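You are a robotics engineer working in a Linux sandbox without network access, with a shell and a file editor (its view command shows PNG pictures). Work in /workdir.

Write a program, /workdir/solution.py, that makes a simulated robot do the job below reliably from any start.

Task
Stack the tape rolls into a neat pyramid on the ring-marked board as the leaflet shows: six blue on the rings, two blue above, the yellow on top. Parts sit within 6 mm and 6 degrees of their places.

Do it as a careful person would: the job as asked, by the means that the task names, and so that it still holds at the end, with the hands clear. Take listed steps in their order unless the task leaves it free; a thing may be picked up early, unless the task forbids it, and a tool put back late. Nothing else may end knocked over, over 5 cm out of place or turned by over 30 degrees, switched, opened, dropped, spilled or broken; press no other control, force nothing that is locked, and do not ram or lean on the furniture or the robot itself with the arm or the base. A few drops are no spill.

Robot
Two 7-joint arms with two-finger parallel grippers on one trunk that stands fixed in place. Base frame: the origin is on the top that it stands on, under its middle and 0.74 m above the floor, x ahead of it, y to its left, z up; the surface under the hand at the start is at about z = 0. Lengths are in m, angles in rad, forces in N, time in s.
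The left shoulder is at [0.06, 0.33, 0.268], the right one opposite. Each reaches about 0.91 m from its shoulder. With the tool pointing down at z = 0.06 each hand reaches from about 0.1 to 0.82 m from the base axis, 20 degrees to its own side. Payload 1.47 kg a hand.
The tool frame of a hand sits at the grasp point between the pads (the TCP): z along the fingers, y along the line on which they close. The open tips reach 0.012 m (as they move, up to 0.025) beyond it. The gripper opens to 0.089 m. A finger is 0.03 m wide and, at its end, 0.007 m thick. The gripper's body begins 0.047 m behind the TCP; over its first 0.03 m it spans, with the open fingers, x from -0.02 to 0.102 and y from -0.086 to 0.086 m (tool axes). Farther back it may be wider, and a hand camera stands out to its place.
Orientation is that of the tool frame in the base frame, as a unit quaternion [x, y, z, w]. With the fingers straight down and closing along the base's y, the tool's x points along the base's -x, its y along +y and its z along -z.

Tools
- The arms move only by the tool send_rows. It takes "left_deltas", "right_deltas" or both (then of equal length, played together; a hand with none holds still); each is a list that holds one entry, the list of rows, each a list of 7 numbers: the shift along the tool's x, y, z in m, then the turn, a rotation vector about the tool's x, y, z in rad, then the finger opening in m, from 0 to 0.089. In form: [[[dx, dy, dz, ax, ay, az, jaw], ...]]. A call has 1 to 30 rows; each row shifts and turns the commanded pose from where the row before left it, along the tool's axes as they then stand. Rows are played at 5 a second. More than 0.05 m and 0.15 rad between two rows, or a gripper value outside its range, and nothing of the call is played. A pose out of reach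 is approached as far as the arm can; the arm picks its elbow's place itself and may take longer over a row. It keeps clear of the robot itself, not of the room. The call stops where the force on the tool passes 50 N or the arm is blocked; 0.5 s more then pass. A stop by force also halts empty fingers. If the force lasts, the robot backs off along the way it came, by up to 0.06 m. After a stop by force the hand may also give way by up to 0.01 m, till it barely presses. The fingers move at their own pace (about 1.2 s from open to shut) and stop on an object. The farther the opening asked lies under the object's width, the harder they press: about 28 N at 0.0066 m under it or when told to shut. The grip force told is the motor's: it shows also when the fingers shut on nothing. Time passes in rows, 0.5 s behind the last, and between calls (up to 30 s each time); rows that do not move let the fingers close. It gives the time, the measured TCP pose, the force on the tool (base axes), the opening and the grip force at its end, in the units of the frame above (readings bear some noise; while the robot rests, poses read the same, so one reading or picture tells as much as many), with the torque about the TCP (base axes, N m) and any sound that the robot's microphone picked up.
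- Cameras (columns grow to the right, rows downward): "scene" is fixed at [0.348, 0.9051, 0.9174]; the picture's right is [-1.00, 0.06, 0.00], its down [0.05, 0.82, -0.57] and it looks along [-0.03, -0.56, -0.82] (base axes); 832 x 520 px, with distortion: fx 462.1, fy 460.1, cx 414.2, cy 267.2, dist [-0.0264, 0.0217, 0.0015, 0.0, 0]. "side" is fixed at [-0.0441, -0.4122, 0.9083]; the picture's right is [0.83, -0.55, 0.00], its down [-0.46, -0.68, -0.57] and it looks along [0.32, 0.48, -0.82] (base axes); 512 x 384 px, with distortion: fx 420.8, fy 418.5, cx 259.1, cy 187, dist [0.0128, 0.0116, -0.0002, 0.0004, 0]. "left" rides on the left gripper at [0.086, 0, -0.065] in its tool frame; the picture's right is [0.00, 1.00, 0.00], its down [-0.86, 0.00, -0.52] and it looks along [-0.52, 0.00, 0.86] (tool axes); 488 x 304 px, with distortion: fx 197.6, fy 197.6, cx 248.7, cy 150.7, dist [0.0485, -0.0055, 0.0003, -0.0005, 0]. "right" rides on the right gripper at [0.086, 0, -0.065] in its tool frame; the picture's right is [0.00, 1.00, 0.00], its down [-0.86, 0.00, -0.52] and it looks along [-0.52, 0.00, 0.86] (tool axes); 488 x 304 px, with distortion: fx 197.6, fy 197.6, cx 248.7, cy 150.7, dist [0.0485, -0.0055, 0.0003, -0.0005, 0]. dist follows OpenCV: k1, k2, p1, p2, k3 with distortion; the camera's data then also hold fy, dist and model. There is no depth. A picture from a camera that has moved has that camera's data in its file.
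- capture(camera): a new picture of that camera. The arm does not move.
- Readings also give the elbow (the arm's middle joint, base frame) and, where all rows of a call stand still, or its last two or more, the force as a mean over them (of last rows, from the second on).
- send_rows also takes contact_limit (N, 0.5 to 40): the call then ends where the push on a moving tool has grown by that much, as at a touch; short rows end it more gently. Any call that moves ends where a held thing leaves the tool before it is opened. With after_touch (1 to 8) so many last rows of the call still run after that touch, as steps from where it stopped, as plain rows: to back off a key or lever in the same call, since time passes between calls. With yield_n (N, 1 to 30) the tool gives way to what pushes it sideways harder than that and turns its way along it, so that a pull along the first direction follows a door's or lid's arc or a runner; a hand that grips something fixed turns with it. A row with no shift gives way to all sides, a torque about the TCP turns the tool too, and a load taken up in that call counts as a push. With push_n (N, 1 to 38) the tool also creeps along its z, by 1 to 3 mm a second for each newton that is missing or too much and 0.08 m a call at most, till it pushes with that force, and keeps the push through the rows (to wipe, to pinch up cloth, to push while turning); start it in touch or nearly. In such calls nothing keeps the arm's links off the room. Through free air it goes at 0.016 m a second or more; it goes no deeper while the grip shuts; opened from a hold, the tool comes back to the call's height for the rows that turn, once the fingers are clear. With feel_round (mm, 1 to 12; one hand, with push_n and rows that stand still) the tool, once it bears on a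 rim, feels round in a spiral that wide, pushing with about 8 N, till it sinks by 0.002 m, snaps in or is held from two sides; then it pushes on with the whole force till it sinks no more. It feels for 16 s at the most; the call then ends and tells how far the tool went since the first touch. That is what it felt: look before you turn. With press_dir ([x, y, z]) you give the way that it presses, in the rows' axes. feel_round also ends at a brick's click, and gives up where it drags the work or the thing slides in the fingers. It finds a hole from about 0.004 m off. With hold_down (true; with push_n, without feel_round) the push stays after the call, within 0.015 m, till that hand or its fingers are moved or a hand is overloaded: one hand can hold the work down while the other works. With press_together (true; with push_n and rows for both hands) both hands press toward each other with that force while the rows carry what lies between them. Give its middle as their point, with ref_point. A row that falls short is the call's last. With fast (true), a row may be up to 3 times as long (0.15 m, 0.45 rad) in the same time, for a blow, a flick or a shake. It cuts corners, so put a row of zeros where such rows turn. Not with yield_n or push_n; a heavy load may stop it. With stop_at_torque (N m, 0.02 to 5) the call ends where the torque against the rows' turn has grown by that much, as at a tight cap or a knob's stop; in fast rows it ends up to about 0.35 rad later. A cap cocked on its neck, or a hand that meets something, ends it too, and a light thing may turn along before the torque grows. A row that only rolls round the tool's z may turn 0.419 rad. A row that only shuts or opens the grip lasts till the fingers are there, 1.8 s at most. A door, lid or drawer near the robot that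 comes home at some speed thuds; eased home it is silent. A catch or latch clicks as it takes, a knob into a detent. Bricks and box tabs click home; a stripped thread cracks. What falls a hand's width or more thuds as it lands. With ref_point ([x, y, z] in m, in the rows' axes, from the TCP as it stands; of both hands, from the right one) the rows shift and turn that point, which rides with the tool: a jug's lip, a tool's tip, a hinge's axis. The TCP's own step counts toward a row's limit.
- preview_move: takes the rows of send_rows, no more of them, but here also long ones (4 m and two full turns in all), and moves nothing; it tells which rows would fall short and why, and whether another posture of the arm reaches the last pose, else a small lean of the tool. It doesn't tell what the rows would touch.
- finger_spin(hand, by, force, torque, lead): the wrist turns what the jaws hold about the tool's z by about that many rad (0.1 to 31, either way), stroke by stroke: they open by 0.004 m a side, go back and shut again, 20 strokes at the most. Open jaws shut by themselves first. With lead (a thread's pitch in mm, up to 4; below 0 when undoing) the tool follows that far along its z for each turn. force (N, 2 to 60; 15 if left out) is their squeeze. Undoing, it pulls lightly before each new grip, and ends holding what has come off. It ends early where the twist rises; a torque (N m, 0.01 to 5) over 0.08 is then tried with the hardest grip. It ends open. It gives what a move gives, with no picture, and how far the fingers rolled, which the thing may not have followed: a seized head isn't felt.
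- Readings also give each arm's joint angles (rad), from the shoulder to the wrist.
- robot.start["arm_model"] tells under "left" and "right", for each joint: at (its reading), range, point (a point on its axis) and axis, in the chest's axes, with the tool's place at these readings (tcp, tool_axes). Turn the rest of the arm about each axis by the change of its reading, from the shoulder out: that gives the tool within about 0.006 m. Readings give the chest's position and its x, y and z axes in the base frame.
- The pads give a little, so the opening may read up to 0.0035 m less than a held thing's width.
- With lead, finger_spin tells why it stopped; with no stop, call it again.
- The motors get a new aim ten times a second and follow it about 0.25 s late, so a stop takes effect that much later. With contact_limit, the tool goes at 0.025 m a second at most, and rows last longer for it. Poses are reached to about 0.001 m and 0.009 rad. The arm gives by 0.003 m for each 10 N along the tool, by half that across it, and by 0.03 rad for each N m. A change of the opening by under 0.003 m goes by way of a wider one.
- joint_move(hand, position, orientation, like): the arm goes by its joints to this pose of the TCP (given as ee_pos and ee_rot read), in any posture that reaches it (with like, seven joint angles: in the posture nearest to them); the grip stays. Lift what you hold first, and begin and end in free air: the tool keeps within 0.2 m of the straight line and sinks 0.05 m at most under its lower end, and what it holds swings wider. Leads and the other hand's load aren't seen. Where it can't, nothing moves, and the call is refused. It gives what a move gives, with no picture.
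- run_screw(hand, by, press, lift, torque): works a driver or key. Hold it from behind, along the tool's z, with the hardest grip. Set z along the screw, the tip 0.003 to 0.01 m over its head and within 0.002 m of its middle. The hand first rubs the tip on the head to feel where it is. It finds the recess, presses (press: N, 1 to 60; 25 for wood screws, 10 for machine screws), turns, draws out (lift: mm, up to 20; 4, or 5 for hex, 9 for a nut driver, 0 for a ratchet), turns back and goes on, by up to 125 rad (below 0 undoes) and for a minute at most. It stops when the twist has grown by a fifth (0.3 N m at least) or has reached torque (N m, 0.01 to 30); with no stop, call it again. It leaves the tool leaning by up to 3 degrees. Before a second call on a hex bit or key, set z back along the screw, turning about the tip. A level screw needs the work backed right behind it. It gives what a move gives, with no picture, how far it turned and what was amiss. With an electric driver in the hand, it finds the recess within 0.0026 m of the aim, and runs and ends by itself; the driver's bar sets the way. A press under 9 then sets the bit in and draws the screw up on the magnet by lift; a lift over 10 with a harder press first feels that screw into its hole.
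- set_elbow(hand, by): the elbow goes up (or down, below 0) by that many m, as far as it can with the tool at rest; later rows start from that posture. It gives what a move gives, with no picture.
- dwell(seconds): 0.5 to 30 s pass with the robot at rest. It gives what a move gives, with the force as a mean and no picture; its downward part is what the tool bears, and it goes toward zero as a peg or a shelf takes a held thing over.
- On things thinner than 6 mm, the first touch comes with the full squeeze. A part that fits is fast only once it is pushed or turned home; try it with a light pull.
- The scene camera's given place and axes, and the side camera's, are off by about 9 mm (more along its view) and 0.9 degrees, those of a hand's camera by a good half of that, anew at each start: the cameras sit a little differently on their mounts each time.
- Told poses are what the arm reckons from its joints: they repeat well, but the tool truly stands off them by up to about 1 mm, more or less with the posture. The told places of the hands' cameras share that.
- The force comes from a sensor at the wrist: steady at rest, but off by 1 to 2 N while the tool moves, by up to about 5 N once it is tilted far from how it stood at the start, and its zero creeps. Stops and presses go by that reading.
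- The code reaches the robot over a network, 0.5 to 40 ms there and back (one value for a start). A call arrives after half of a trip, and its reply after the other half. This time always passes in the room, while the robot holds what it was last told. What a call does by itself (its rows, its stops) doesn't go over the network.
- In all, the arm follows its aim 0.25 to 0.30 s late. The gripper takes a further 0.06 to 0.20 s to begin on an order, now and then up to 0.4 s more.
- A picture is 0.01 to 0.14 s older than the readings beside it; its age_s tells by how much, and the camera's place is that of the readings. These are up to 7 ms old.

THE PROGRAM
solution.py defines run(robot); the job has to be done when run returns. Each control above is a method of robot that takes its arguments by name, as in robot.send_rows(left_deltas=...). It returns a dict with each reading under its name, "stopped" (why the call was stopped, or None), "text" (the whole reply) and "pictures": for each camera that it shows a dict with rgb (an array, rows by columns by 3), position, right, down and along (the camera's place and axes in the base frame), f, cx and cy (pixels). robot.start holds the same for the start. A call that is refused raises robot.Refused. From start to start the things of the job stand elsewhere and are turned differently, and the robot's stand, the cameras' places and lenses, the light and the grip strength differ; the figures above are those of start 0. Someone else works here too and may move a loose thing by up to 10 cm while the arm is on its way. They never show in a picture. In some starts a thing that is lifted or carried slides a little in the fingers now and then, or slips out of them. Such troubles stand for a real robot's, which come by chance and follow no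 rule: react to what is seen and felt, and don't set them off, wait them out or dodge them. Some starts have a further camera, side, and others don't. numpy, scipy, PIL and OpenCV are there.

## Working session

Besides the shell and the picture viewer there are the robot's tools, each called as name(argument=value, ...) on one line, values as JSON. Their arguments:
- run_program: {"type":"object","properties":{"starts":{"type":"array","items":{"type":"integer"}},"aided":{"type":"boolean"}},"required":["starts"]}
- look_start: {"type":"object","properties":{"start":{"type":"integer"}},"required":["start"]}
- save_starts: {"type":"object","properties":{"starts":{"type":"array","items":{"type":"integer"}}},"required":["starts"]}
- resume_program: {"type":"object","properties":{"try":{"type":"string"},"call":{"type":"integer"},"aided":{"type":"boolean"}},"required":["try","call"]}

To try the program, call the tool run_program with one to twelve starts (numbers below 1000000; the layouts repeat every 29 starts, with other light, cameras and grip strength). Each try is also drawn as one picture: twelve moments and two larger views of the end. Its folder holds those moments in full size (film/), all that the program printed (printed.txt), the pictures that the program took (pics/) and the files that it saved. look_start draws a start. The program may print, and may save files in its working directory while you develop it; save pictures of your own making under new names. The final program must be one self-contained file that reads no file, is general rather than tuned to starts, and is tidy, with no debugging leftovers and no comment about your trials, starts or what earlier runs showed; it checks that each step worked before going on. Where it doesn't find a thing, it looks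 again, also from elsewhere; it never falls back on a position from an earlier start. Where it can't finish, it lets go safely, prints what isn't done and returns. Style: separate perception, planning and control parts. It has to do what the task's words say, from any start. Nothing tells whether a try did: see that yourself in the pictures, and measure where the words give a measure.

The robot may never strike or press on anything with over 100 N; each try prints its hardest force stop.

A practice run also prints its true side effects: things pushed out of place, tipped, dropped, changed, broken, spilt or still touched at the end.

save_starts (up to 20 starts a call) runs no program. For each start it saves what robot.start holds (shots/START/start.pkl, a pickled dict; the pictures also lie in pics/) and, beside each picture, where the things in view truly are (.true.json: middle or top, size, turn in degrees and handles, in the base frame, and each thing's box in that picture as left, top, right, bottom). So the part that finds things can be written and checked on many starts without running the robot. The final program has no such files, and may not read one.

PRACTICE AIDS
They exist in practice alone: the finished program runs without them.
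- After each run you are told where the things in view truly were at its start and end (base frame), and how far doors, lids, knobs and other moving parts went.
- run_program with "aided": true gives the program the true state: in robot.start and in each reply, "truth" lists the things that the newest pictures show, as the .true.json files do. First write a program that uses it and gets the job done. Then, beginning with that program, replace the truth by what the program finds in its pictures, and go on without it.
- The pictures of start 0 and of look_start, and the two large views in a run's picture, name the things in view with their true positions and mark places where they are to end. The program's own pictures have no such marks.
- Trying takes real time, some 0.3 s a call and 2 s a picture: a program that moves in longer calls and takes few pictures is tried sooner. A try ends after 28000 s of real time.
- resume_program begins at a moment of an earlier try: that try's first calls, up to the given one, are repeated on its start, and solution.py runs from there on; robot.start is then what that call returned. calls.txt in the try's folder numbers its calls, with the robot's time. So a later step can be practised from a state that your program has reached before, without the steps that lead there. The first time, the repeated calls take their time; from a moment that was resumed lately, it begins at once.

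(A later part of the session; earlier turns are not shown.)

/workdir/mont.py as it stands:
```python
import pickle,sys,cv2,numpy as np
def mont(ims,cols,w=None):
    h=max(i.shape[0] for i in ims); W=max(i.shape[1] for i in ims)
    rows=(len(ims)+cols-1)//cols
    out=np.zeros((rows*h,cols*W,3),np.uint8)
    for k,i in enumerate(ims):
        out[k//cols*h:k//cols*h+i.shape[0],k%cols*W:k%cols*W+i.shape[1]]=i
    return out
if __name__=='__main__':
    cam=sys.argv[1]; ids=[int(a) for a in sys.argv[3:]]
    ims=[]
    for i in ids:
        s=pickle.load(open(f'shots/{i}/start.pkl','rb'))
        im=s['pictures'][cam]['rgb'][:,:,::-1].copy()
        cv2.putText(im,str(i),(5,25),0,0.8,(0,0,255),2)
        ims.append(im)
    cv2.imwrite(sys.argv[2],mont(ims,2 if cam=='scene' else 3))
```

```bash
cd /workdir && cat src/c_plan.py src/d_ctrl.py
```

```text
# ======================================================================================
# Planning
# ======================================================================================
# A pose is an array (x, y, z, yaw, lean about x, lean about y). Its yaw is counted on from the
# direction shoulder -> hand, so that it also tells how far the wrist is wound.

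FINGERS_DOWN = np.diag([-1.0, 1.0, -1.0])
WINDING_RANGE = (0.5, 2 * np.pi - 0.5)
WRIST_BEHIND_TCP = 0.247
WRIST_OFFSET = 0.076
WRIST_REACH = (0.135, 0.642)

OPEN_JAW = 0.04
RELEASE_JAW = 0.03
GRIP_RADIUS = 0.0415            # from a roll's axis to the middle of the jaws on its wall
GRIP_RISE = 0.009               # from a roll's middle up to the TCP
HOVER = 0.085
PLACE_HOVER = 0.07

GOOD_FIT = 0.003                # a roll farther off its place is set down again
FAIR_FIT = 0.005                # ... unless it bears others or has been set down often

# The hand as balls (x, y, z, radius) in the tool frame: fingers, body, wrist and camera.
HAND_BALLS = np.array(
    [(x, side * (OPEN_JAW / 2 + y), z, 0.005) for x in (-0.011, 0.011) for side in (-1, 1)
     for y, z in ((0.002, 0.02), (0.008, 0.0), (0.018, -0.022))]
    + [(0, side * y, z, radius) for side in (-1, 1)
       for y, z, radius in ((0.048, -0.058, 0.02), (0.025, -0.085, 0.036), (0.02, -0.125, 0.04))]
    + [(0, 0, -z, 0.055) for z in (0.17, 0.23, 0.29)]
    + [(0.092, 0, -0.075, 0.028), (0.06, 0, -0.1, 0.018), (-0.055, 0, -0.12, 0.032)])


@dataclass(frozen=True)
class Slot:
    """A place in the pyramid, in the board's frame, and the leaflet's step that fills it."""
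    step: int
    colour: str
    along: float
    across: float
    layer: int

    def centre(self, board):
        return board.to_base([self.along, self.across, BOARD_LEVELS[self.layer] - ROLL_HEIGHT / 2])

    def __str__(self):
        name = ("back row", "front row", "second layer", "top")[self.step]
        return f"{self.colour} roll, {name}, at {self.along:+.3f} m along the board"


SLOTS = ([Slot(int(across < 0), "blue", along, across, 0) for along, across in RINGS]
         + [Slot(2, "blue", along, 0.0, 1) for along in (-PITCH / 2, PITCH / 2)]
         + [Slot(3, "yellow", 0.0, 0.0, 2)])


def tool_axes(poses):
    return turn(at_height(poses[..., 4:], 0)) @ turn(poses[..., 3:4] * UP) @ FINGERS_DOWN


def outward(hand, position):
    return heading(position[..., :2] - SHOULDERS[hand])


def winding(hand, poses):
    return poses[..., 3] - outward(hand, poses)


def make_pose(hand, position, axes, near_winding=np.pi):
    fingers = axes[..., 2]
    angle = np.arccos(np.clip(-fingers[..., 2:], -1, 1))
    lean = np.cross(fingers, UP) / np.sinc(angle / np.pi)
    near = outward(hand, position) + near_winding
    yaw = near + wrap(heading(-(turn(-lean) @ axes)[..., 0]) - near)
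    return np.concatenate([position, yaw[..., None], lean[..., :2]], axis=-1)


def shifted(poses, shift):
    return poses + np.r_[shift, 0, 0, 0]


def reach_margin(hand, poses):
    """How far the poses are from the arm's limits, in metres; below 0 they are out of reach."""
    wrist = poses[..., :3] - WRIST_BEHIND_TCP * tool_axes(poses)[..., 2]
    stretch = np.hypot(level_distance(wrist, SHOULDERS[hand]) - WRIST_OFFSET,
                       wrist[..., 2] - SHOULDER_HEIGHT)
    wound = winding(hand, poses)
    return np.min([stretch - WRIST_REACH[0], WRIST_REACH[1] - stretch,
                   level_distance(poses, SHOULDERS[hand]) - 0.15,
                   0.1 * (wound - WINDING_RANGE[0]), 0.1 * (WINDING_RANGE[1] - wound)], axis=0)


def cylinder_distance(points, centre, axis, radius, half_length):
    along = (points - centre) @ axis
    across = np.linalg.norm(points - centre - along[..., None] * axis, axis=-1)
    return box_distance(across - radius, np.abs(along) - half_length)


def box_distance(*beyond):
    """Signed distance to a body from the distances beyond its mutually square faces."""
    return np.linalg.norm(np.maximum(beyond, 0), axis=0) + np.minimum(np.max(beyond, axis=0), 0)


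class World:
    """What has been seen of the board, the leaflet and the rolls that no hand holds."""

    def __init__(self):
        self.board = None
        self.leaflet = None
        self.rolls = []
        self.tries = dict.fromkeys(SLOTS, 0)

    def set_board(self, board):
        """Keep the board's rows as they were counted; at first, the far row is the back row."""
        near = -np.pi / 2 if self.board is None else self.board.yaw
        self.board = replace(board, yaw=near + wrap(2 * (board.yaw - near)) / 2)

    def note(self, seen):
        """Take in the rolls of one picture."""
        matches = [self.nearest(roll.colour, roll.centre, 0.04) for roll in seen]
        for roll, known in zip(seen, matches):
            if known is None:
                self.add(roll, unmoved=matches)
            elif (roll.error < 1.5 * known.error
                  or np.linalg.norm(roll.centre - known.centre) > 0.003 + 4 * roll.error):
                known.centre, known.axis, known.error = roll.centre, roll.axis, roll.error

    def add(self, roll, unmoved=()):
        """Enter a roll at a new place; a roll that it must have come from is forgotten."""
        doubtful = [other for other in self.rolls if other not in unmoved]
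        gone = [other for other in doubtful if level_distance(other.centre, roll.centre) < 0.07
                and abs(other.centre[2] - roll.centre[2]) < 0.03]
        if not gone and self.missing(roll.colour) <= 0:
            loose = [other for other in doubtful
                     if other.colour == roll.colour and self.slot_of(other) is None]
            gone = sorted(loose, key=lambda other: level_distance(other.centre, roll.centre))[:1]
        self.rolls = [other for other in self.rolls if other not in gone] + [roll]

    def forget(self, roll):
        self.rolls = [other for other in self.rolls if other is not roll]

    def nearest(self, colour, point, within):
        near = [(np.linalg.norm(roll.centre - point), roll) for roll in self.rolls
                if roll.colour == colour]
        distance, roll = min(near, key=lambda entry: entry[0], default=(np.inf, None))
        return roll if distance < within else None

    def missing(self, colour):
        return ROLL_COUNT[colour] - sum(roll.colour == colour for roll in self.rolls)

    def complete(self):
        return all(self.missing(colour) <= 0 for colour in ROLL_COUNT)

    def borne_by(self, roll):
        """The rolls that rest or lean on this one."""
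        return [other for other in self.rolls if other.centre[2] > roll.centre[2] + 0.02
                and level_distance(other.centre, roll.centre) < 0.09 and other.tilt < 1.3]

    def filling(self, slot):
        """The roll that sits well in the slot, if any."""
        roll = self.nearest(slot.colour, slot.centre(self.board), FAIR_FIT)
        if roll is None or roll.tilt > np.radians(4):
            return None
        good = np.linalg.norm(roll.centre - slot.centre(self.board)) < GOOD_FIT
        return roll if good or self.borne_by(roll) or self.tries[slot] >= 3 else None

    def slot_of(self, roll):
        if self.board is None:
            return None
        return next((slot for slot in SLOTS if self.filling(slot) is roll), None)

    def open_slots(self):
        return [slot for slot in SLOTS if self.board is None or self.filling(slot) is None]

    def in_the_way(self, slot):
        """The rolls that take up the slot's room or the room above it."""
        centre = slot.centre(self.board)
        blocking = []
        for roll in self.rolls:
            home = self.slot_of(roll)
            if home is not None and home.layer <= slot.layer:
                continue
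            if level_distance(roll.centre, centre) < 0.0985 and roll.top > centre[2] - 0.02:
                blocking.append(roll)
        return blocking

    def free_depth(self):
        """The x up to which the room is known to be free of the wall: things stand that far."""
        depths = [0.62] + [roll.centre[0] + ROLL_RADIUS + 0.02 for roll in self.rolls]
        if self.leaflet is not None:
            depths.append(self.leaflet.to_base([LEAFLET_DEPTH, 0, 0])[0])
        return max(depths)

    def room_around(self, hand, points, rolls):
        """Distance from points to the nearest obstacle, less the margin kept to it."""
        gaps = [cylinder_distance(points, roll.centre, roll.axis, ROLL_RADIUS, ROLL_HEIGHT / 2)
                - 0.002 for roll in rolls]
        gaps.append(self.free_depth() - points[..., 0])
        gaps.append(level_distance(points, np.zeros(2)) - 0.085)
        for name, shoulder in SHOULDERS.items():
            gaps.append(level_distance(points, shoulder) - 0.07)
            if name != hand:
                gaps.append(cylinder_distance(points, at_height(shoulder, 0.45), UP, 0.125, 0.28))
        if self.leaflet is not None:
            x, y, z = np.moveaxis(self.leaflet.to_local(points), -1, 0)
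            face = z * np.sin(LEAFLET_LEAN) - x * np.cos(LEAFLET_LEAN)
            gaps.append(box_distance(np.maximum(face, z - LEAFLET_HEIGHT),
                                     np.abs(y) - LEAFLET_HALF_WIDTH) - 0.018)
        return np.min(gaps, axis=0)

    def clearance(self, hand, poses, rolls, held=None):
        """Room left at each pose around the hand and the roll that it holds (in the tool frame)."""
        balls = HAND_BALLS
        if held is not None:
            first, second = plane_axes(held.axis)
            ring = direction(np.linspace(0, 2 * np.pi, 12, endpoint=False))[:, :2] @ [first, second]
            load = held.centre + 0.035 * ring - 0.012 * held.axis
            balls = np.vstack([balls, np.c_[load, np.full(len(load), 0.028)]])
        points = poses[:, None, :3] + balls[:, :3] @ tool_axes(poses).transpose(0, 2, 1)
        return (self.room_around(hand, points, rolls) - balls[:, 3]).min(axis=1)


def pose_costs(world, hand, poses, back_off, rolls):
    """Cost of working at each pose and of backing off from it; infinite where that won't do."""
    way = [shifted(poses, share * back_off) for share in (0.0, 0.5, 1.0)]
    reach = np.min([reach_margin(hand, stage) for stage in way], axis=0)
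    room = np.min([world.clearance(hand, stage, rolls) for stage in way], axis=0)
    cost = 2 * np.exp(-np.maximum(reach, 0) / 0.02) + 3 * np.exp(-np.maximum(room, 0) / 0.012)
    return np.where((reach >= 0) & (room >= 0), cost, np.inf)


def wall_grasps(world, hand, roll):
    """(poses, costs, sides) of the grips on a roll's wall; side tells which finger is outside."""
    first, second = plane_axes(roll.axis)
    angles, sides, leans = (grid.ravel() for grid in np.meshgrid(
        np.radians(np.arange(0, 360, 10)), (-1, 1), (0.0, 0.1, 0.2)))
    radial = np.cos(angles)[:, None] * first + np.sin(angles)[:, None] * second
    cos, sin = np.cos(leans)[:, None], np.sin(leans)[:, None]
    fingers = -cos * roll.axis - sin * radial
    closing = sides[:, None] * (cos * radial - sin * roll.axis)
    poses = make_pose(hand, roll.centre + GRIP_RADIUS * radial + GRIP_RISE * roll.axis,
                      np.stack([np.cross(closing, fingers), closing, fingers], axis=-1))
    others = [other for other in world.rolls if other is not roll]
    return poses, pose_costs(world, hand, poses, HOVER * roll.axis, others) + 10 * leans, sides


def ideal_hold(colour, side):
    """A roll in the tool frame as a grip on its wall holds it."""
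    return Roll(colour, np.array([0, -side * GRIP_RADIUS, GRIP_RISE]), -UP)


def setting_poses(hand, held, centre, yaws):
    """Poses that hold the roll level with its middle at this point, one for each yaw."""
    hinge = np.cross(held.axis, -UP)
    levelling = turn(hinge / np.sinc(np.arccos(np.clip(-held.axis[2], -1, 1)) / np.pi))
    axes = turn(np.asarray(yaws)[:, None] * UP) @ FINGERS_DOWN @ levelling
    return make_pose(hand, centre - axes @ held.centre, axes)


def set_downs(world, hand, held, centre, rolls):
    """(poses, costs) of the ways to set the held roll down at this point among these rolls."""
    poses = setting_poses(hand, held, centre, np.radians(np.arange(0, 360, 7.5)))
    return poses, pose_costs(world, hand, poses, PLACE_HOVER * UP, rolls)


def ranked(hand, poses, costs, start):
    """The poses that will do, the best first; winding the wrist far from start costs a little."""
    costs = costs + 0.1 * np.abs(winding(hand, poses) - winding(hand, start))
    return [poses[index] for index in np.argsort(costs) if np.isfinite(costs[index])]


def free_spot(world, hand, roll, hands):
    """A bare spot of table where these hands can work, as near to the roll as may be.

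    The table is known to extend around the robot's shoulders and the things that stand on it.
    """
    others = [other for other in world.rolls if other is not roll]
    known = [world.board.y, *(shoulder[1] for shoulder in SHOULDERS.values()),
             *(other.centre[1] for other in world.rolls)]
    spots = at_height(list(itertools.product(np.arange(0.16, 0.56, 0.02),
                                             np.arange(min(known) + 0.06, max(known), 0.02))),
                      ROLL_HEIGHT / 2)
    off_board = box_distance(*(np.abs(world.board.to_local(spots)[:, :2]) - BOARD_HALF).T)
    room = np.minimum(world.room_around(hand, spots, others), off_board) - ROLL_RADIUS
    stretch = np.array([level_distance(spots, SHOULDERS[name]) for name in hands])
    usable = (room > 0.012) & (stretch.min(axis=0) > 0.2) & (stretch.max(axis=0) < 0.68)
    cost = level_distance(spots, roll.centre) - 8 * np.minimum(room, 0.04)
    return spots[usable][cost[usable].argmin()] if usable.any() else None


@dataclass
class Move:
    """Carry a roll with a hand, held from one side, to a slot or else to a spot on the table."""
    roll: Roll
    hand: str
    side: int
    slot: Slot = None
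    spot: np.ndarray = None


class MovePlanner:
    """Chooses the next roll to move, so that the rolls still to come also get a hand each."""

    GRIPS = list(itertools.product(HANDS, (-1, 1)))
    HANDOVER = 30.0
    NEVER = 1000.0

    def __init__(self, world, active_hand, failures):
        self.world = world
        self.active_hand = active_hand
        self.failures = failures

    def pick_costs(self, roll):
        """For each of GRIPS, the cost of the best way to pick the roll up."""
        costs = []
        for hand in HANDS:
            _, options, sides = wall_grasps(self.world, hand, roll)
            costs += [options[sides == side].min() + 4 * self.failures(roll.centre, hand, side)
                      for side in (-1, 1)]
        return np.array(costs)

    def place_costs(self, colour, centre, rolls):
        return np.array([set_downs(self.world, hand, ideal_hold(colour, side), centre, rolls)[1].min()
                         + 4 * self.failures(centre, hand, side) for hand, side in self.GRIPS])

    def slot_costs(self, slot, filled):
        """Costs of filling the slot among the rolls that stand, and with these slots filled too."""
        board, blocking = self.world.board, self.world.in_the_way(slot)
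        rolls = [roll for roll in self.world.rolls if roll not in blocking]
        rolls += [Roll(other.colour, other.centre(board)) for other in filled if other != slot]
        return self.place_costs(slot.colour, slot.centre(board), rolls)

    def best_move(self, roll, costs, **goal):
        costs = costs + [0.5 * (hand != self.active_hand) for hand, _ in self.GRIPS]
        return Move(roll, *self.GRIPS[costs.argmin()], **goal) if np.isfinite(costs.min()) else None

    def set_aside(self, roll, hands=None):
        """Move the roll, or first the highest that rests on it, to a bare spot of the table."""
        while self.world.borne_by(roll):
            roll = max(self.world.borne_by(roll), key=lambda other: other.centre[2])
        picking = self.pick_costs(roll)
        hand = self.GRIPS[picking.argmin()][0]
        spot = free_spot(self.world, hand, roll, hands or [hand])
        if spot is None:
            return None
        others = [other for other in self.world.rolls if other is not roll]
        return self.best_move(roll, picking + self.place_costs(roll.colour, spot, others), spot=spot)

    def fill(self, slot, roll, picking):
        if self.world.borne_by(roll):
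            return self.set_aside(roll)
        return (self.best_move(roll, picking + self.slot_costs(slot, ()), slot=slot)
                or self.set_aside(roll, HANDS))

    def next_move(self):
        """The next move in the leaflet's order, or None if no known roll will serve."""
        world = self.world
        slots = world.open_slots()
        due = [slot for slot in slots if slot.step == slots[0].step]
        for slot in due:
            blocking = world.in_the_way(slot)
            if len(blocking) == 1 and blocking[0].colour == slot.colour:
                return self.fill(slot, blocking[0], self.pick_costs(blocking[0]))
            if blocking:
                return self.set_aside(max(blocking, key=lambda roll: level_distance(
                    roll.centre, slot.centre(world.board))))
        slots = [slot for slot in slots if slot.colour == due[0].colour]
        rolls = [roll for roll in world.rolls
                 if roll.colour == due[0].colour and world.slot_of(roll) is None]
        if not rolls:
            return None
        picking = [self.pick_costs(roll) for roll in rolls]
        placing = [self.slot_costs(slot, [other for other in slots if other.layer <= slot.layer])
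                   for slot in slots]
        table = np.empty((len(slots), len(rolls)))
        for (i, slot), (j, roll) in itertools.product(enumerate(slots), enumerate(rolls)):
            way = level_distance(roll.centre, slot.centre(world.board))
            handover = min(picking[j].min() + self.HANDOVER, self.NEVER)
            table[i, j] = min((picking[j] + placing[i]).min(), handover) + 3 * way ** 2
            if len(rolls) < len(slots) and slot not in due:
                table[i, j] += self.NEVER
        pairs = [pair for pair in zip(*linear_sum_assignment(table)) if slots[pair[0]] in due]
        pairs.sort(key=lambda pair: -min((picking[pair[1]] + placing[pair[0]]).min(), self.NEVER))
        moves = (self.fill(slots[i], rolls[j], picking[j]) for i, j in pairs)
        return next(filter(None, moves), None)


def viewpoints(world, hand, target, wound, height, sideways=0.0, held=None):
    """Clear poses with the wrist wound that far from which the camera sees the target, best first."""
    ticks = np.arange(-0.24, 0.25, 0.02)
    shifts = np.array(list(itertools.product(ticks, ticks, (0.0, 0.05, 0.1))))
    positions = at_height(target, height) + shifts
    yaws = outward(hand, positions) + wound
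    wanted = at_height(target, height) - (0.45 * (height - target[2]) - 0.05) * direction(yaws)
    cost = np.linalg.norm(positions - wanted - sideways * direction(yaws + np.pi / 2), axis=1)
    poses = np.c_[positions, yaws, np.zeros((len(yaws), 2))][np.argsort(cost)]
    poses = poses[(reach_margin(hand, poses) > 0.015) & (level_distance(poses, SHOULDERS[hand]) > 0.25)]
    return list(poses[world.clearance(hand, poses, world.rolls, held) > 0.02][:4])


def polar_pose(hand, angle, radius, height, wound):
    """A pose on a circle around the shoulder; the angle counts toward the arm's own side."""
    angle *= np.sign(SHOULDERS[hand][1])
    position = at_height(SHOULDERS[hand], height) + radius * direction(angle)
    return np.r_[position, angle + wound, 0.0, 0.0]


def effort(poses):
    """Length of each step of a path, with turning counted as the way it could go meanwhile."""
    steps = np.diff(poses, axis=0)
    return np.maximum(np.linalg.norm(steps[:, :3], axis=1), 0.25 * np.linalg.norm(steps[:, 3:], axis=1))


def resampled(poses, shares):
    """The poses at these shares of a path's length."""
    along = np.r_[0, np.cumsum(effort(poses) + 1e-9)]
    return np.column_stack([np.interp(shares * along[-1], along, column) for column in poses.T])


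def plan_path(world, hand, start, goal, held=None):
    """The shortest clear path that rises, swings around the shoulder and sinks; None if none is."""
    def polar(pose, height):
        return np.r_[level_distance(pose, SHOULDERS[hand]), outward(hand, pose), height,
                     winding(hand, pose), pose[4:]]

    def path_through(corners):
        radius, angle, height, wound, *lean = np.vstack(
            [np.linspace(a, b, 12) for a, b in zip(corners, corners[1:])]).T
        position = at_height(SHOULDERS[hand], 0) + radius[:, None] * direction(angle)
        return np.column_stack([position[:, :2], height, angle + wound, *lean])

    paths = []
    highest = max(start[2], goal[2])
    for rise, via in itertools.product((None, 0, 0.025, 0.05, 0.1, 0.16),
                                       (None, 0.23, 0.28, 0.34, 0.41, 0.5, 0.6)):
        first, last = (polar(pose, pose[2] if rise is None else highest + rise)
                       for pose in (start, goal))
        middle = [] if via is None else [np.r_[via, end[1:4], 0, 0] for end in (first, last)]
        paths.append(path_through([polar(start, start[2]), first, *middle, last, polar(goal, goal[2])]))
    ends = np.array([start, goal])
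    least_room = min(0.012, world.clearance(hand, ends, world.rolls, held).min() - 0.003)
    least_reach = min(0.005, reach_margin(hand, ends).min() - 0.002)
    for path in sorted(paths, key=lambda path: effort(path).sum()):
        poses = resampled(path, np.linspace(0, 1, int(effort(path).sum() / 0.012) + 3))
        if (reach_margin(hand, poses).min() >= least_reach
                and world.clearance(hand, poses, world.rolls, held).min() >= least_room):
            return path
    return None


# ======================================================================================
# Control
# ======================================================================================

ROW_LIMIT = 30
FREE_STEP = 0.032               # of path length in a row
CARRY_STEP = 0.024
FINE_STEP = 0.01
TOUCH_FORCE = 4.0
WALL_OPENING = (0.007, 0.019)   # what the jaws read on a roll's wall
WRIST_SENSE = {"left": 1.0, "right": -1.0}


class Mishap(Exception):
    """A step didn't work; the job looks and plans anew."""


class Dropped(Mishap):
    """The roll has left the fingers."""


class Arm:
    """Moves one hand along paths of poses and keeps its readings."""

    def __init__(self, robot, hand):
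        self.robot = robot
        self.hand = hand
        self.read(robot.start)
        self.aim = self.pose
        self.jaw = OPEN_JAW
        self.held = None        # the roll in the fingers, in the tool frame

    def read(self, reply):
        axes = Rotation.from_quat(reply[f"{self.hand}_ee_rot"]).as_matrix()
        wound = np.pi + WRIST_SENSE[self.hand] * reply[f"{self.hand}_joint angles"][-1]
        self.pose = make_pose(self.hand, np.array(reply[f"{self.hand}_ee_pos"]), axes, wound)
        self.opening = reply[f"{self.hand}_opening"]

    def rows(self, poses):
        poses = np.vstack([self.aim, poses])
        axes = tool_axes(poses)
        shifts = np.einsum("nij,ni->nj", axes[:-1], np.diff(poses[:, :3], axis=0))
        turns = Rotation.from_matrix(axes[:-1].transpose(0, 2, 1) @ axes[1:]).as_rotvec()
        return {f"{self.hand}_deltas": [np.c_[shifts, turns, np.full(len(shifts), self.jaw)].tolist()]}

    def can_follow(self, path):
        count = int(np.clip(effort(path).sum() / 0.04, 2, ROW_LIMIT))
        poses = resampled(path, np.linspace(0, 1, count + 1)[1:])
        return "fall short" not in self.robot.preview_move(**self.rows(poses))["text"]

    def send(self, poses, **options):
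        """Play one call; True if it ran to its end."""
        reply = self.robot.send_rows(**self.rows(poses), **options)
        self.read(reply)
        error = self.pose - poses[-1]
        on_course = not reply["stopped"] and effort(np.array([self.pose, poses[-1]]))[0] < 0.005
        self.aim = poses[-1] + 0.25 * error if on_course else self.pose
        if self.held is not None and self.jaw == 0 and self.opening < WALL_OPENING[0]:
            raise Dropped("the roll slipped out of the fingers")
        return not reply["stopped"]

    def follow(self, path):
        """Go along a path through free air, starting and stopping softly."""
        path = np.vstack([self.aim, path[1:]])
        step = FREE_STEP if self.held is None else CARRY_STEP
        length = effort(path).sum()
        calls = int(length / (step * (ROW_LIMIT - 5))) + 1
        count = int(np.ceil(length / calls / step)) + 3
        pace = np.minimum(np.minimum(np.arange(1, count + 1), np.arange(count, -1, -1)[1:] + 1), 3)
        shares = np.r_[np.cumsum(pace) / pace.sum(), 1.0]
        for call in range(calls):
            if not self.send(resampled(path, (call + shares) / calls)):
                self.send(self.aim[None])
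                raise Mishap(f"the {self.hand} arm was stopped on its way")
        if level_distance(self.pose, path[-1]) > 0.02:
            raise Mishap(f"the {self.hand} arm fell short")

    def move(self, pose):
        self.follow(np.array([self.aim, pose]))

    def feel_toward(self, pose):
        """Go slowly and straight; True if the hand or its roll touched something on the way."""
        line = np.array([self.aim, pose])
        count = int(np.clip(np.ceil(effort(line)[0] / FINE_STEP), 1, ROW_LIMIT))
        poses = resampled(line, np.linspace(0, 1, count + 1)[1:])
        return not self.send(poses, contact_limit=TOUCH_FORCE)

    def set_jaw(self, opening):
        self.jaw = opening
        self.send(np.array([self.aim] * 2))

    def to_base(self, roll):
        axes = tool_axes(self.pose)
        return replace(roll, centre=self.pose[:3] + axes @ roll.centre, axis=axes @ roll.axis)

    def to_tool(self, roll):
        axes = tool_axes(self.pose)
        return replace(roll, centre=(roll.centre - self.pose[:3]) @ axes, axis=roll.axis @ axes)
```

```bash
cd /workdir && cat src/e_job.py src/z_dev.py; cat t3.py
```

```text
# ======================================================================================
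# The job
# ======================================================================================

MOST_MOVES = 45
SWEEP_RADIUS = 0.42
SWEEP_HEIGHT = 0.30
PARK_ANGLE = 1.15
# Views of the board for calibrating a camera: winding of the wrist, height, shift sideways.
CALIBRATION_VIEWS = [(0.9, 0.23, 0.07), (2.4, 0.17, -0.07), (3.9, 0.23, 0.07), (5.3, 0.17, -0.07)]


class GiveUp(Exception):
    """The job can't be finished."""


class Job:
    def __init__(self, robot):
        self.robot = robot
        self.arms = {hand: Arm(robot, hand) for hand in HANDS}
        self.mounts = {}
        self.world = World()
        self.active = None
        self.failed = []
        self.checked = False

    # ---- getting about ---------------------------------------------------------------

    def use(self, hand):
        """The arm of this hand, with the other one out of its way."""
        if self.active != hand:
            self.park(next(other for other in HANDS if other != hand))
            self.active = hand
        return self.arms[hand]

    def park(self, hand):
        arm = self.arms[hand]
        wound = np.clip(winding(hand, arm.aim), 1.2, 2 * np.pi - 1.2)
        goals = [polar_pose(hand, PARK_ANGLE, radius, SWEEP_HEIGHT, wound)
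                 for radius in (SWEEP_RADIUS, 0.35, 0.5)]
        if np.linalg.norm(arm.aim[:3] - goals[0][:3]) > 0.03:
            self.travel(arm, goals)

    def travel(self, arm, goals, back_off=np.zeros(3)):
        """Go to the first goal that the arm can work at, but stop that far short; returns it."""
        for goal in goals[:12]:
            path = plan_path(self.world, arm.hand, arm.aim, shifted(goal, back_off), arm.held)
            if path is not None and arm.can_follow(np.vstack([path, goal])):
                arm.follow(path)
                return goal
        raise Mishap(f"the {arm.hand} arm has no clear way")

    # ---- looking ---------------------------------------------------------------------

    def capture(self, camera):
        picture = self.robot.capture(camera=camera)["pictures"][camera]
        return View(picture, self.mounts.get(camera, np.zeros(6)))

    def look(self, arm):
        """Take a picture and note the rolls in it; returns the view and the rolls."""
        view = self.capture(arm.hand)
        seen = find_flat_rolls(view, self.world.board)
        if arm.held is not None:
            seen = [roll for roll in seen if np.linalg.norm(roll.centre - arm.pose[:3]) > 0.075]
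        self.world.note(seen)
        return view, seen

    def spot_board(self, view, around, half, least_support):
        """Search the view for the bare board; True if enough of its rings show."""
        fit = find_board(view, around, half)
        if fit is None or fit.ring_support < least_support:
            return False
        self.world.set_board(fit.board)
        return True

    def spot_leaflet(self, view, around, half):
        likeness, leaflet = find_leaflet(view, around, half)
        if likeness > 0.63:
            self.world.leaflet = leaflet
        return likeness > 0.63

    def sweep(self, hand, angles, wound):
        """Yields the arm at stations on an arc over the table."""
        arm = self.use(hand)
        for angle in angles:
            try:
                self.travel(arm, [polar_pose(hand, angle, radius, SWEEP_HEIGHT, wound)
                                  for radius in (SWEEP_RADIUS, 0.35, 0.28)])
            except Mishap as mishap:
                print(f"Skipping a view: {mishap}.")
                continue
            yield arm

    def wider_views(self):
        """Yields new pictures of the whole table: the fixed cameras', then the hands' on arcs."""
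        for camera in self.robot.start["pictures"]:
            if camera not in HANDS:
                yield self.capture(camera)
        for hand, wound in itertools.product(HANDS, (np.pi / 2, 3 * np.pi / 2)):
            for arm in self.sweep(hand, np.arange(-0.9, 1.2, 0.5), wound):
                yield self.capture(arm.hand)

    def find_furnishings(self):
        """Find the board and the leaflet roughly."""
        pictures = self.robot.start["pictures"]
        first = [View(pictures[name]) for name in sorted(pictures, key=lambda name: name not in HANDS)]
        for view in itertools.chain(first, self.wider_views()):
            if self.world.board is None:
                self.spot_board(view, (0.35, 0.0), 0.5, 120)
            if self.world.leaflet is None:
                self.spot_leaflet(view, (0.55, 0.0), 0.45)
            if self.world.board is not None and self.world.leaflet is not None:
                return
        if self.world.board is None:
            raise GiveUp("the board was not found")

    def calibrate(self, hand):
        """Find how the hand's camera sits on its mount, from views of the board's rings."""
        arm = self.use(hand)
        plan = CALIBRATION_VIEWS if winding(hand, arm.aim) < np.pi else CALIBRATION_VIEWS[::-1]
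        views = []
        for wound, height, sideways in plan + plan[-2::-1] + plan[1:]:
            middle = self.world.board.to_base(UP * BOARD_TOP)
            try:
                self.travel(arm, viewpoints(self.world, hand, middle, wound, height, sideways))
            except Mishap as mishap:
                print(f"Skipping a view: {mishap}.")
                continue
            view = self.capture(hand)
            if not self.spot_board(view, middle, 0.15, 50):
                continue
            if level_distance(self.world.board.to_base(UP * 0), middle) > 0.035:
                views = []
            views = views[-3:] + [view]
            if len(views) < len(plan):
                continue
            mount, board, agreeing = solve_mount(views, self.world.board, (0.02, 0.01, 0.005, 0.003))
            if min(agreeing) > 40:
                self.mounts[hand] = mount
                self.world.set_board(board)
                for view in views:
                    self.world.note(find_flat_rolls(view, self.world.board))
                return
        raise GiveUp(f"the {hand} camera could not be calibrated on the rings")

    def take_stock(self):
        self.find_furnishings()
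        for hand in HANDS:
            self.calibrate(hand)
            side = np.sign(SHOULDERS[hand][1])
            first = side * outward(hand, self.world.board.to_base(UP * 0)) + 0.3
            angles = np.arange(PARK_ANGLE, first, -0.5)[::-1]
            for arm in self.sweep(hand, angles, np.pi - side * np.pi / 2):
                self.look(arm)
                if self.world.complete():
                    break

    def search(self):
        """Look over the whole table until no roll is missing."""
        for view in self.wider_views():
            self.world.note(find_flat_rolls(view, self.world.board))
            if self.world.complete():
                return

    def overviews(self, arm):
        """Yields pictures of the board from over it, each from another side."""
        top = max([BOARD_TOP] + [roll.top for roll in self.world.rolls])
        wounds = sorted((1.2, 2.5, 3.8, 5.1), key=lambda wound: abs(wound - winding(arm.hand, arm.aim)))
        for wound in wounds:
            middle = self.world.board.to_base(UP * top)
            try:
                self.travel(arm, viewpoints(self.world, arm.hand, middle, wound, top + 0.14,
                                            held=arm.held))
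            except Mishap as mishap:
                print(f"Skipping a view: {mishap}.")
                continue
            yield self.look(arm)[0]

    def board_unmoved(self, view):
        fit = fit_board([view], self.world.board)
        if fit is None or fit.support < 25:
            return False
        rings = at_height(RINGS, 0)
        shift = level_distance(fit.board.to_base(rings), self.world.board.to_base(rings)).max()
        return shift < 0.003 + min(3 * fit.spread, 0.003)

    def confirm_board(self, arm):
        """Look at the board from above, and measure it anew if it has been moved."""
        views = []
        for view in self.overviews(arm):
            if self.board_unmoved(view):
                return
            fit = find_board(view, self.world.board.to_base(UP * 0), 0.15)
            if fit is None or fit.support < 40:
                continue
            views.append(view)
            fit = fit_board(views[-2:], fit.board)
            if len(views) >= 2 and fit is not None:
                self.world.set_board(fit.board)
                self.checked = False
                print("The board has been moved.")
                return
        raise Mishap("the board is not where it was")

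    def check_stack(self):
        """Measure the rolls on the board from above; one that shows in no view is forgotten."""
        middle = self.world.board.to_base(UP * 0)
        near = [hand for hand in HANDS if level_distance(middle, SHOULDERS[hand]) < 0.58]
        arm = self.use(self.active if self.active in near or not near else near[0])
        unseen = [roll for roll in self.world.rolls if self.world.slot_of(roll)]
        board_seen = False
        for view in self.overviews(arm):
            board_seen = board_seen or self.board_unmoved(view)
            for roll in list(unseen):
                fit = fit_rim(view, roll, 2)
                if fit and fit.support > 0.4:
                    self.world.note([fit.roll])
                    unseen.remove(roll)
            if board_seen and all(self.world.borne_by(roll) for roll in unseen):
                self.checked = True
                return
        for roll in [roll for roll in unseen if not self.world.borne_by(roll)]:
            self.world.forget(roll)
        if not board_seen:
            self.confirm_board(arm)

    # ---- handling --------------------------------------------------------------------

    def failures(self, point, hand, side):
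        return sum(np.linalg.norm(point - where) < 0.03 and grip == (hand, side)
                   for where, grip in self.failed)

    def pick(self, move):
        arm, roll = self.use(move.hand), move.roll
        poses, costs, sides = wall_grasps(self.world, arm.hand, roll)
        planned = roll.centre
        options = ranked(arm.hand, poses, np.where(sides == move.side, costs, np.inf), arm.aim)
        grasp = self.travel(arm, options, HOVER * roll.axis)
        view, _ = self.look(arm)
        fit = flat_roll(view, roll)
        if fit is None or fit.support < 0.5:
            self.world.forget(roll)
            raise Mishap(f"the {roll.colour} roll is no longer where it was")
        roll.centre, roll.error = fit.roll.centre, fit.roll.error
        grasp = shifted(grasp, roll.centre - planned)
        others = [other for other in self.world.rolls if other is not roll]
        if pose_costs(self.world, arm.hand, grasp[None], HOVER * roll.axis, others)[0] == np.inf:
            raise Mishap(f"the {roll.colour} roll needs another grip")
        arm.move(shifted(grasp, 0.7 * HOVER * roll.axis))
        touched = arm.feel_toward(grasp)
        if not touched:
            arm.set_jaw(0.0)
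        if touched or not WALL_OPENING[0] < arm.opening < WALL_OPENING[1]:
            arm.set_jaw(OPEN_JAW)
            arm.move(shifted(grasp, HOVER * roll.axis))
            raise Mishap(f"the fingers missed the {roll.colour} roll's wall")
        self.world.forget(roll)
        arm.held = ideal_hold(roll.colour, move.side)
        arm.move(shifted(grasp, HOVER * UP))

    def measure_held(self, arm, view):
        roll = find_held_roll(view, arm.to_base(arm.held), arm.pose[:3], tool_axes(arm.pose))
        if roll is None:
            print("The held roll's rim doesn't show; going by the grip and by touch.")
        else:
            arm.held = arm.to_tool(roll)

    def place(self, move):
        arm, world = self.arms[move.hand], self.world
        for _ in range(3):
            centre = move.slot.centre(world.board) if move.slot else move.spot
            poses, costs = set_downs(world, arm.hand, arm.held, centre, world.rolls)
            pose = self.travel(arm, ranked(arm.hand, poses, costs, arm.aim), PLACE_HOVER * UP)
            view, _ = self.look(arm)
            self.measure_held(arm, view)
            if move.slot is None or self.board_unmoved(view):
                break
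            before = world.board
            self.confirm_board(arm)
            if world.board is before:
                pose = self.travel(arm, [pose], PLACE_HOVER * UP)
                break
        else:
            raise Mishap("the board keeps moving")
        if move.slot and world.in_the_way(move.slot):
            raise Mishap("another roll is in the way")
        self.set_down(arm, centre, pose[3], 0.002 if move.slot else 0.008)
        if move.slot:
            world.tries[move.slot] += 1

    def set_down(self, arm, centre, yaw, tolerance):
        """Lower the roll till it stands at the point, let go, and measure where it stays."""
        for _ in range(5):
            pose = setting_poses(arm.hand, arm.held, centre, [yaw])[0]
            arm.move(np.r_[pose[:2], max(arm.aim[2], pose[2] + 0.004), pose[3:]])
            arm.feel_toward(shifted(pose, -0.008 * UP))
            self.measure_held(arm, self.capture(arm.hand))
            roll = arm.to_base(arm.held)
            standing = abs(roll.centre[2] - centre[2]) < 0.005
            if standing and roll.tilt < 0.04 and level_distance(roll.centre, centre) < tolerance:
                break
            arm.move(shifted(arm.aim, 0.008 * UP))
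        else:
            arm.feel_toward(shifted(arm.aim, -0.016 * UP))
            if not standing:
                arm.move(shifted(pose, PLACE_HOVER * UP))
                raise Mishap("the roll doesn't come down to its place")
        self.let_go(arm, Roll(roll.colour, at_height(roll.centre, centre[2]), error=np.inf))

    def let_go(self, arm, roll):
        arm.held = None
        arm.set_jaw(RELEASE_JAW)
        self.world.add(roll, unmoved=self.world.rolls)
        arm.move(shifted(arm.aim, HOVER * UP))
        arm.jaw = OPEN_JAW
        view, _ = self.look(arm)
        fit = flat_roll(view, roll)
        if fit is None or fit.support < 0.5:
            self.world.forget(roll)
            raise Mishap("the roll didn't stay where it was set down")
        roll.centre, roll.error = fit.roll.centre, fit.roll.error

    def put_away(self, arm):
        """Set the held roll down on a bare spot of the table."""
        spot = free_spot(self.world, arm.hand, arm.to_base(arm.held), [arm.hand])
        if spot is None:
            raise GiveUp("there is no room to set the roll down")
        self.place(Move(arm.held, arm.hand, 0, spot=spot))

    def after_drop(self, arm):
        where = arm.to_base(arm.held).centre
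        arm.held = None
        self.checked = False
        arm.jaw = OPEN_JAW
        arm.move(np.r_[arm.aim[:2], arm.aim[2] + 0.06, arm.aim[3:]])
        self.robot.dwell(seconds=2.0)
        self.travel(arm, viewpoints(self.world, arm.hand, at_height(where, 0.03),
                                    np.clip(winding(arm.hand, arm.aim), 0.8, 5.5), 0.24))
        self.look(arm)

    def carry_out(self, move):
        goal = move.slot.centre(self.world.board) if move.slot else move.spot
        where = move.roll.centre
        try:
            self.pick(move)
            where = goal
            self.place(move)
        except Dropped:
            raise
        except Mishap:
            self.failed.append((where, (move.hand, move.side)))
            raise
        if move.slot:
            offset = level_distance(self.world.nearest(move.roll.colour, goal, np.inf).centre, goal)
            print(f"Set down: {move.slot}, {1000 * offset:.1f} mm off.")

    # ---- the whole -------------------------------------------------------------------

    def step(self):
        """Do the next thing that is due; True once the pyramid stands and has been checked."""
        world = self.world
        for arm in self.arms.values():
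            if arm.held is not None and arm.opening < WALL_OPENING[0]:
                self.after_drop(arm)
            elif arm.held is not None:
                self.put_away(arm)
        slots = world.open_slots()
        if not self.checked and len(slots) < len(SLOTS):
            self.check_stack()
            return False
        if not slots:
            return True
        move = MovePlanner(world, self.active, self.failures).next_move()
        if move is None:
            self.search()
            move = MovePlanner(world, self.active, self.failures).next_move()
        if move is None:
            raise GiveUp(f"no {slots[0].colour} roll was found within reach")
        self.checked = True
        self.carry_out(move)
        if move.slot and all(slot.layer != move.slot.layer for slot in world.open_slots()):
            self.checked = False
        return False

    def build(self):
        self.take_stock()
        for _ in range(MOST_MOVES):
            try:
                if self.step():
                    return
            except Mishap as mishap:
                print(f"Trying again: {mishap}.")
        raise GiveUp("too many tries")

    def withdraw(self):
        """Let go of anything still held, and take both hands away from the work."""
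        for hand in sorted(HANDS, key=lambda hand: hand != self.active):
            arm = self.arms[hand]
            try:
                if arm.held is not None:
                    arm.feel_toward(np.r_[arm.aim[:2], 0.025, arm.aim[3:]])
                    arm.held = None
                    arm.set_jaw(RELEASE_JAW)
                    arm.move(shifted(arm.aim, HOVER * UP))
                self.park(hand)
            except (Mishap, self.robot.Refused) as trouble:
                print(f"The {hand} arm stays where it is: {trouble}.")


def run(robot):
    job = Job(robot)
    try:
        job.build()
        print("The pyramid stands.")
    except (GiveUp, Mishap, robot.Refused) as trouble:
        print(f"Stopping: {trouble}.")
        for slot in job.world.open_slots():
            print(f"Not done: {slot}.")
    job.withdraw()


# ---------------------------------------------------------------- development wrapper
_run = run
def run(robot):
    import pickle, builtins, time, traceback
    np.set_printoptions(precision=4, suppress=True, linewidth=200)
    trace_file = open('trace.txt', 'w')
    log = {'calls': [], 'mounts': {}, 'truth': []}
    state = {'n': 0, 't': 0}
    def tr(*a):
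        builtins.print(f"[{state['n']} {state['t']}]", *a, file=trace_file, flush=True)
    def pr(*a):
        builtins.print(f"[{state['n']} {state['t']}]", *a); tr('PRINT', *a)
    globals()['print'] = pr
    class Spy:
        Refused = robot.Refused
        start = robot.start
        def __getattr__(self, name):
            def call(**k):
                r = getattr(robot, name)(**k)
                state['n'] += 1; state['t'] = r.get('t', state['t'])
                if name == 'capture':
                    log['calls'].append((state['n'], k['camera'], r['pictures'][k['camera']], r.get('truth')))
                    tr('capture', k['camera'], len(log['calls']) - 1)
                elif name == 'preview_move':
                    if 'fall short' in r['text']: tr('preview', r['text'])
                elif name == 'send_rows':
                    h = 'left' if 'left_deltas' in k else 'right'
                    tr(h, len(k[h + '_deltas'][0]), r[h + '_ee_pos'], r[h + '_opening'], r[h + '_wrist_force'], r[h + '_joint angles'], r['stopped'] or '',
                       [l for l in r['text'].split('\n') if not l.startswith(('left_', 'right_', 'chest', 't:', 'stopped', 'left joints', 'right joints'))] or '')
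                return r
            return call
    def wrap_method(name, after):
        old = getattr(Job, name)
        def new(self, *a, **k):
            tr('>>', name, *[x for x in a if isinstance(x, (str, Move))])
            r = old(self, *a, **k); after(self, *a); return r
        setattr(Job, name, new)
    def show(self, *a):
        tr('world', self.world.board, self.world.leaflet, self.mounts, [(r.colour[0], r.centre) for r in self.world.rolls])
        log['mounts'] = dict(self.mounts); log['board'] = vars(self.world.board)
    for name in ('find_furnishings', 'calibrate', 'take_stock', 'check_stack', 'search', 'after_drop', 'confirm_board'):
        wrap_method(name, show)
    wrap_method('carry_out', lambda *a: None)
    wrap_method('measure_held', lambda self, arm, *a: tr('held', arm.held.centre, arm.held.axis))
    try:
        _run(Spy())
    except Exception:
        tr(traceback.format_exc()); raise
    finally:
        tr('cpu', time.process_time())
        pickle.dump(log, open('log.pkl', 'wb'))
import pickle,time,numpy as np,sys
from core import *
from mont import mont
np.set_printoptions(precision=4,suppress=True,linewidth=200)
L=pickle.load(open(sys.argv[1]+'/log.pkl','rb'))['calls']
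for n,c,p,t in L:
    f=find_board(View(p),(.31,.2),.15); print(n,f)
cv2.imwrite('view/a.png',mont([p['rgb'][:,:,::-1] for n,c,p,t in L[:6]],3))
```

```bash
cd /workdir && ls runs && python3 t3.py runs/005* && cat runs/005*/trace.txt | cut -c1-220 | head -60
```

```text
003_start0
004_start15
005_start0
5 BoardFit(board=Placement(x=np.float64(0.31296745966304235), y=np.float64(0.20939588211877982), yaw=np.float64(1.5401809324174032)), support=np.int64(133), ring_support=np.int64(99), spread=np.float64(0.00029988347636099197))
8 BoardFit(board=Placement(x=np.float64(0.2546074432070144), y=np.float64(0.2611697329049537), yaw=np.float64(-0.027467020209553786)), support=np.int64(77), ring_support=np.int64(54), spread=np.float64(0.00044557910883168014))
11 BoardFit(board=Placement(x=np.float64(0.30367439306610405), y=np.float64(0.2028095596242641), yaw=np.float64(1.5370192908497364)), support=np.int64(174), ring_support=np.int64(109), spread=np.float64(0.0003465049833349349))
14 BoardFit(board=Placement(x=np.float64(0.2591727308077227), y=np.float64(0.15270044255109064), yaw=np.float64(-0.029388122599311194)), support=np.int64(79), ring_support=np.int64(54), spread=np.float64(0.0004563386289186032))
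17 BoardFit(board=Placement(x=np.float64(0.30330834898187525), y=np.float64(0.20918454956592464), yaw=np.float64(1.5334511668705124)), support=np.int64(125), ring_support=np.int64(87), spread=np.float64(0.00028925489463554866))
20 BoardFit(board=Placement(x=np.float64(0.3557563398234455), y=np.float64(0.258532504784062), yaw=np.float64(-0.03085334516526483)), support=np.int64(82), ring_support=np.int64(57), spread=np.float64(0.0005150655541316614))
23 BoardFit(board=Placement(x=np.float64(0.31322729513639297), y=np.float64(0.2093050742388432), yaw=np.float64(1.541076005855905)), support=np.int64(137), ring_support=np.int64(91), spread=np.float64(0.0002945970427563525))
26 BoardFit(board=Placement(x=np.float64(0.35629044496534473), y=np.float64(0.25856334243608), yaw=np.float64(-0.02971295089965265)), support=np.int64(85), ring_support=np.int64(60), spread=np.float64(0.0004787055127796619))
29 BoardFit(board=Placement(x=np.float64(0.30352498566702685), y=np.float64(0.2025907545987646), yaw=np.float64(1.5375418852861928)), support=np.int64(154), ring_support=np.int64(97), spread=np.float64(0.00036665045355618495))
32 BoardFit(board=Placement(x=np.float64(0.25895657729123994), y=np.float64(0.15326605687229805), yaw=np.float64(-0.030690595191536597)), support=np.int64(77), ring_support=np.int64(52), spread=np.float64(0.0004432604918315292))
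[0 0] >> take_stock
[0 0] >> find_furnishings
[0 0] world Placement(x=np.float64(0.3072335140709789), y=np.float64(0.19874922091424793), yaw=np.float64(-1.6300592236462412)) Placement(x=np.float64(0.5510891827862457), y=np.float64(0.1702903804707068), yaw=np.float64
[0 0] >> calibrate left
[2 9.3] right 25 [0.2312, -0.7138, 0.3002] 0.0403 [0.0, 0.2, 0.0] [0.267, -0.613, -1.107, 2.012, -0.545, 1.454, -1.477]  
[4 12.0] left 10 [0.2877, 0.2184, 0.23] 0.0396 [0.2, 0.0, 0.1] [0.677, -0.808, -0.18, 2.683, -0.138, 1.26, -2.108]  
[5 12.0] capture left 0
[7 16.4] left 17 [0.3735, 0.2299, 0.1702] 0.0396 [0.0, 0.0, 0.1] [0.286, -0.408, 0.021, 2.615, 0.014, 0.939, -0.757]  
[8 16.4] capture left 1
[10 20.4] left 16 [0.4369, 0.2183, 0.2298] 0.0396 [0.2, 0.0, 0.3] [0.044, -0.262, 0.227, 2.302, 0.066, 1.096, 0.703]  
[11 20.4] capture left 2
[13 23.8] left 13 [0.2635, 0.1837, 0.1693] 0.0396 [0.5, -0.3, 0.1] [0.101, -0.843, 0.501, 2.82, 0.408, 1.133, 1.805]  
[14 23.8] capture left 3
[16 28.0] left 17 [0.2992, 0.0729, 0.2299] 0.0396 [0.5, 0.1, 0.0] [0.398, -0.436, 0.377, 2.426, 0.175, 1.129, 0.604]  
[17 28.0] capture left 4
[19 31.2] left 12 [0.383, 0.2291, 0.1695] 0.0396 [0.4, 0.1, 0.1] [0.368, -0.377, -0.063, 2.59, -0.028, 0.923, -0.717]  
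[20 31.2] capture left 5
[22 35.0] left 15 [0.3162, 0.2785, 0.2293] 0.0396 [0.3, -0.1, 0.2] [0.581, -0.803, -0.318, 2.662, -0.234, 1.262, -2.007]  
[23 35.0] capture left 6
[25 38.8] left 15 [0.3736, 0.2294, 0.1698] 0.0396 [0.3, 0.0, 0.2] [0.354, -0.412, -0.042, 2.618, -0.024, 0.934, -0.728]  
[26 38.8] capture left 7
[28 42.9] left 16 [0.4367, 0.2183, 0.229] 0.0396 [0.2, 0.1, 0.1] [0.113, -0.257, 0.161, 2.302, 0.047, 1.094, 0.721]  
[29 42.9] capture left 8
[31 46.4] left 13 [0.2637, 0.1831, 0.1692] 0.0396 [0.2, -0.1, 0.1] [0.169, -0.812, 0.438, 2.82, 0.351, 1.112, 1.847]  
[32 46.4] capture left 9
[32 46.4] PRINT Stopping: the left camera could not be calibrated on the rings.
[32 46.4] PRINT Not done: blue roll, back row, at -0.102 m along the board.
[32 46.4] PRINT Not done: blue roll, back row, at +0.000 m along the board.
[32 46.4] PRINT Not done: blue roll, back row, at +0.102 m along the board.
[32 46.4] PRINT Not done: blue roll, front row, at -0.102 m along the board.
[32 46.4] PRINT Not done: blue roll, front row, at +0.000 m along the board.
[32 46.4] PRINT Not done: blue roll, front row, at +0.102 m along the board.
[32 46.4] PRINT Not done: blue roll, second layer, at -0.051 m along the board.
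[32 46.4] PRINT Not done: blue roll, second layer, at +0.051 m along the board.
[32 46.4] PRINT Not done: yellow roll, top, at +0.000 m along the board.
[34 51.9] left 24 [0.2309, 0.7129, 0.3001] 0.0396 [0.2, 0.0, 0.2] [-0.845, -0.209, -0.279, 2.047, -0.058, 1.297, 1.991]  
[34 51.9] cpu 6.285149174
```

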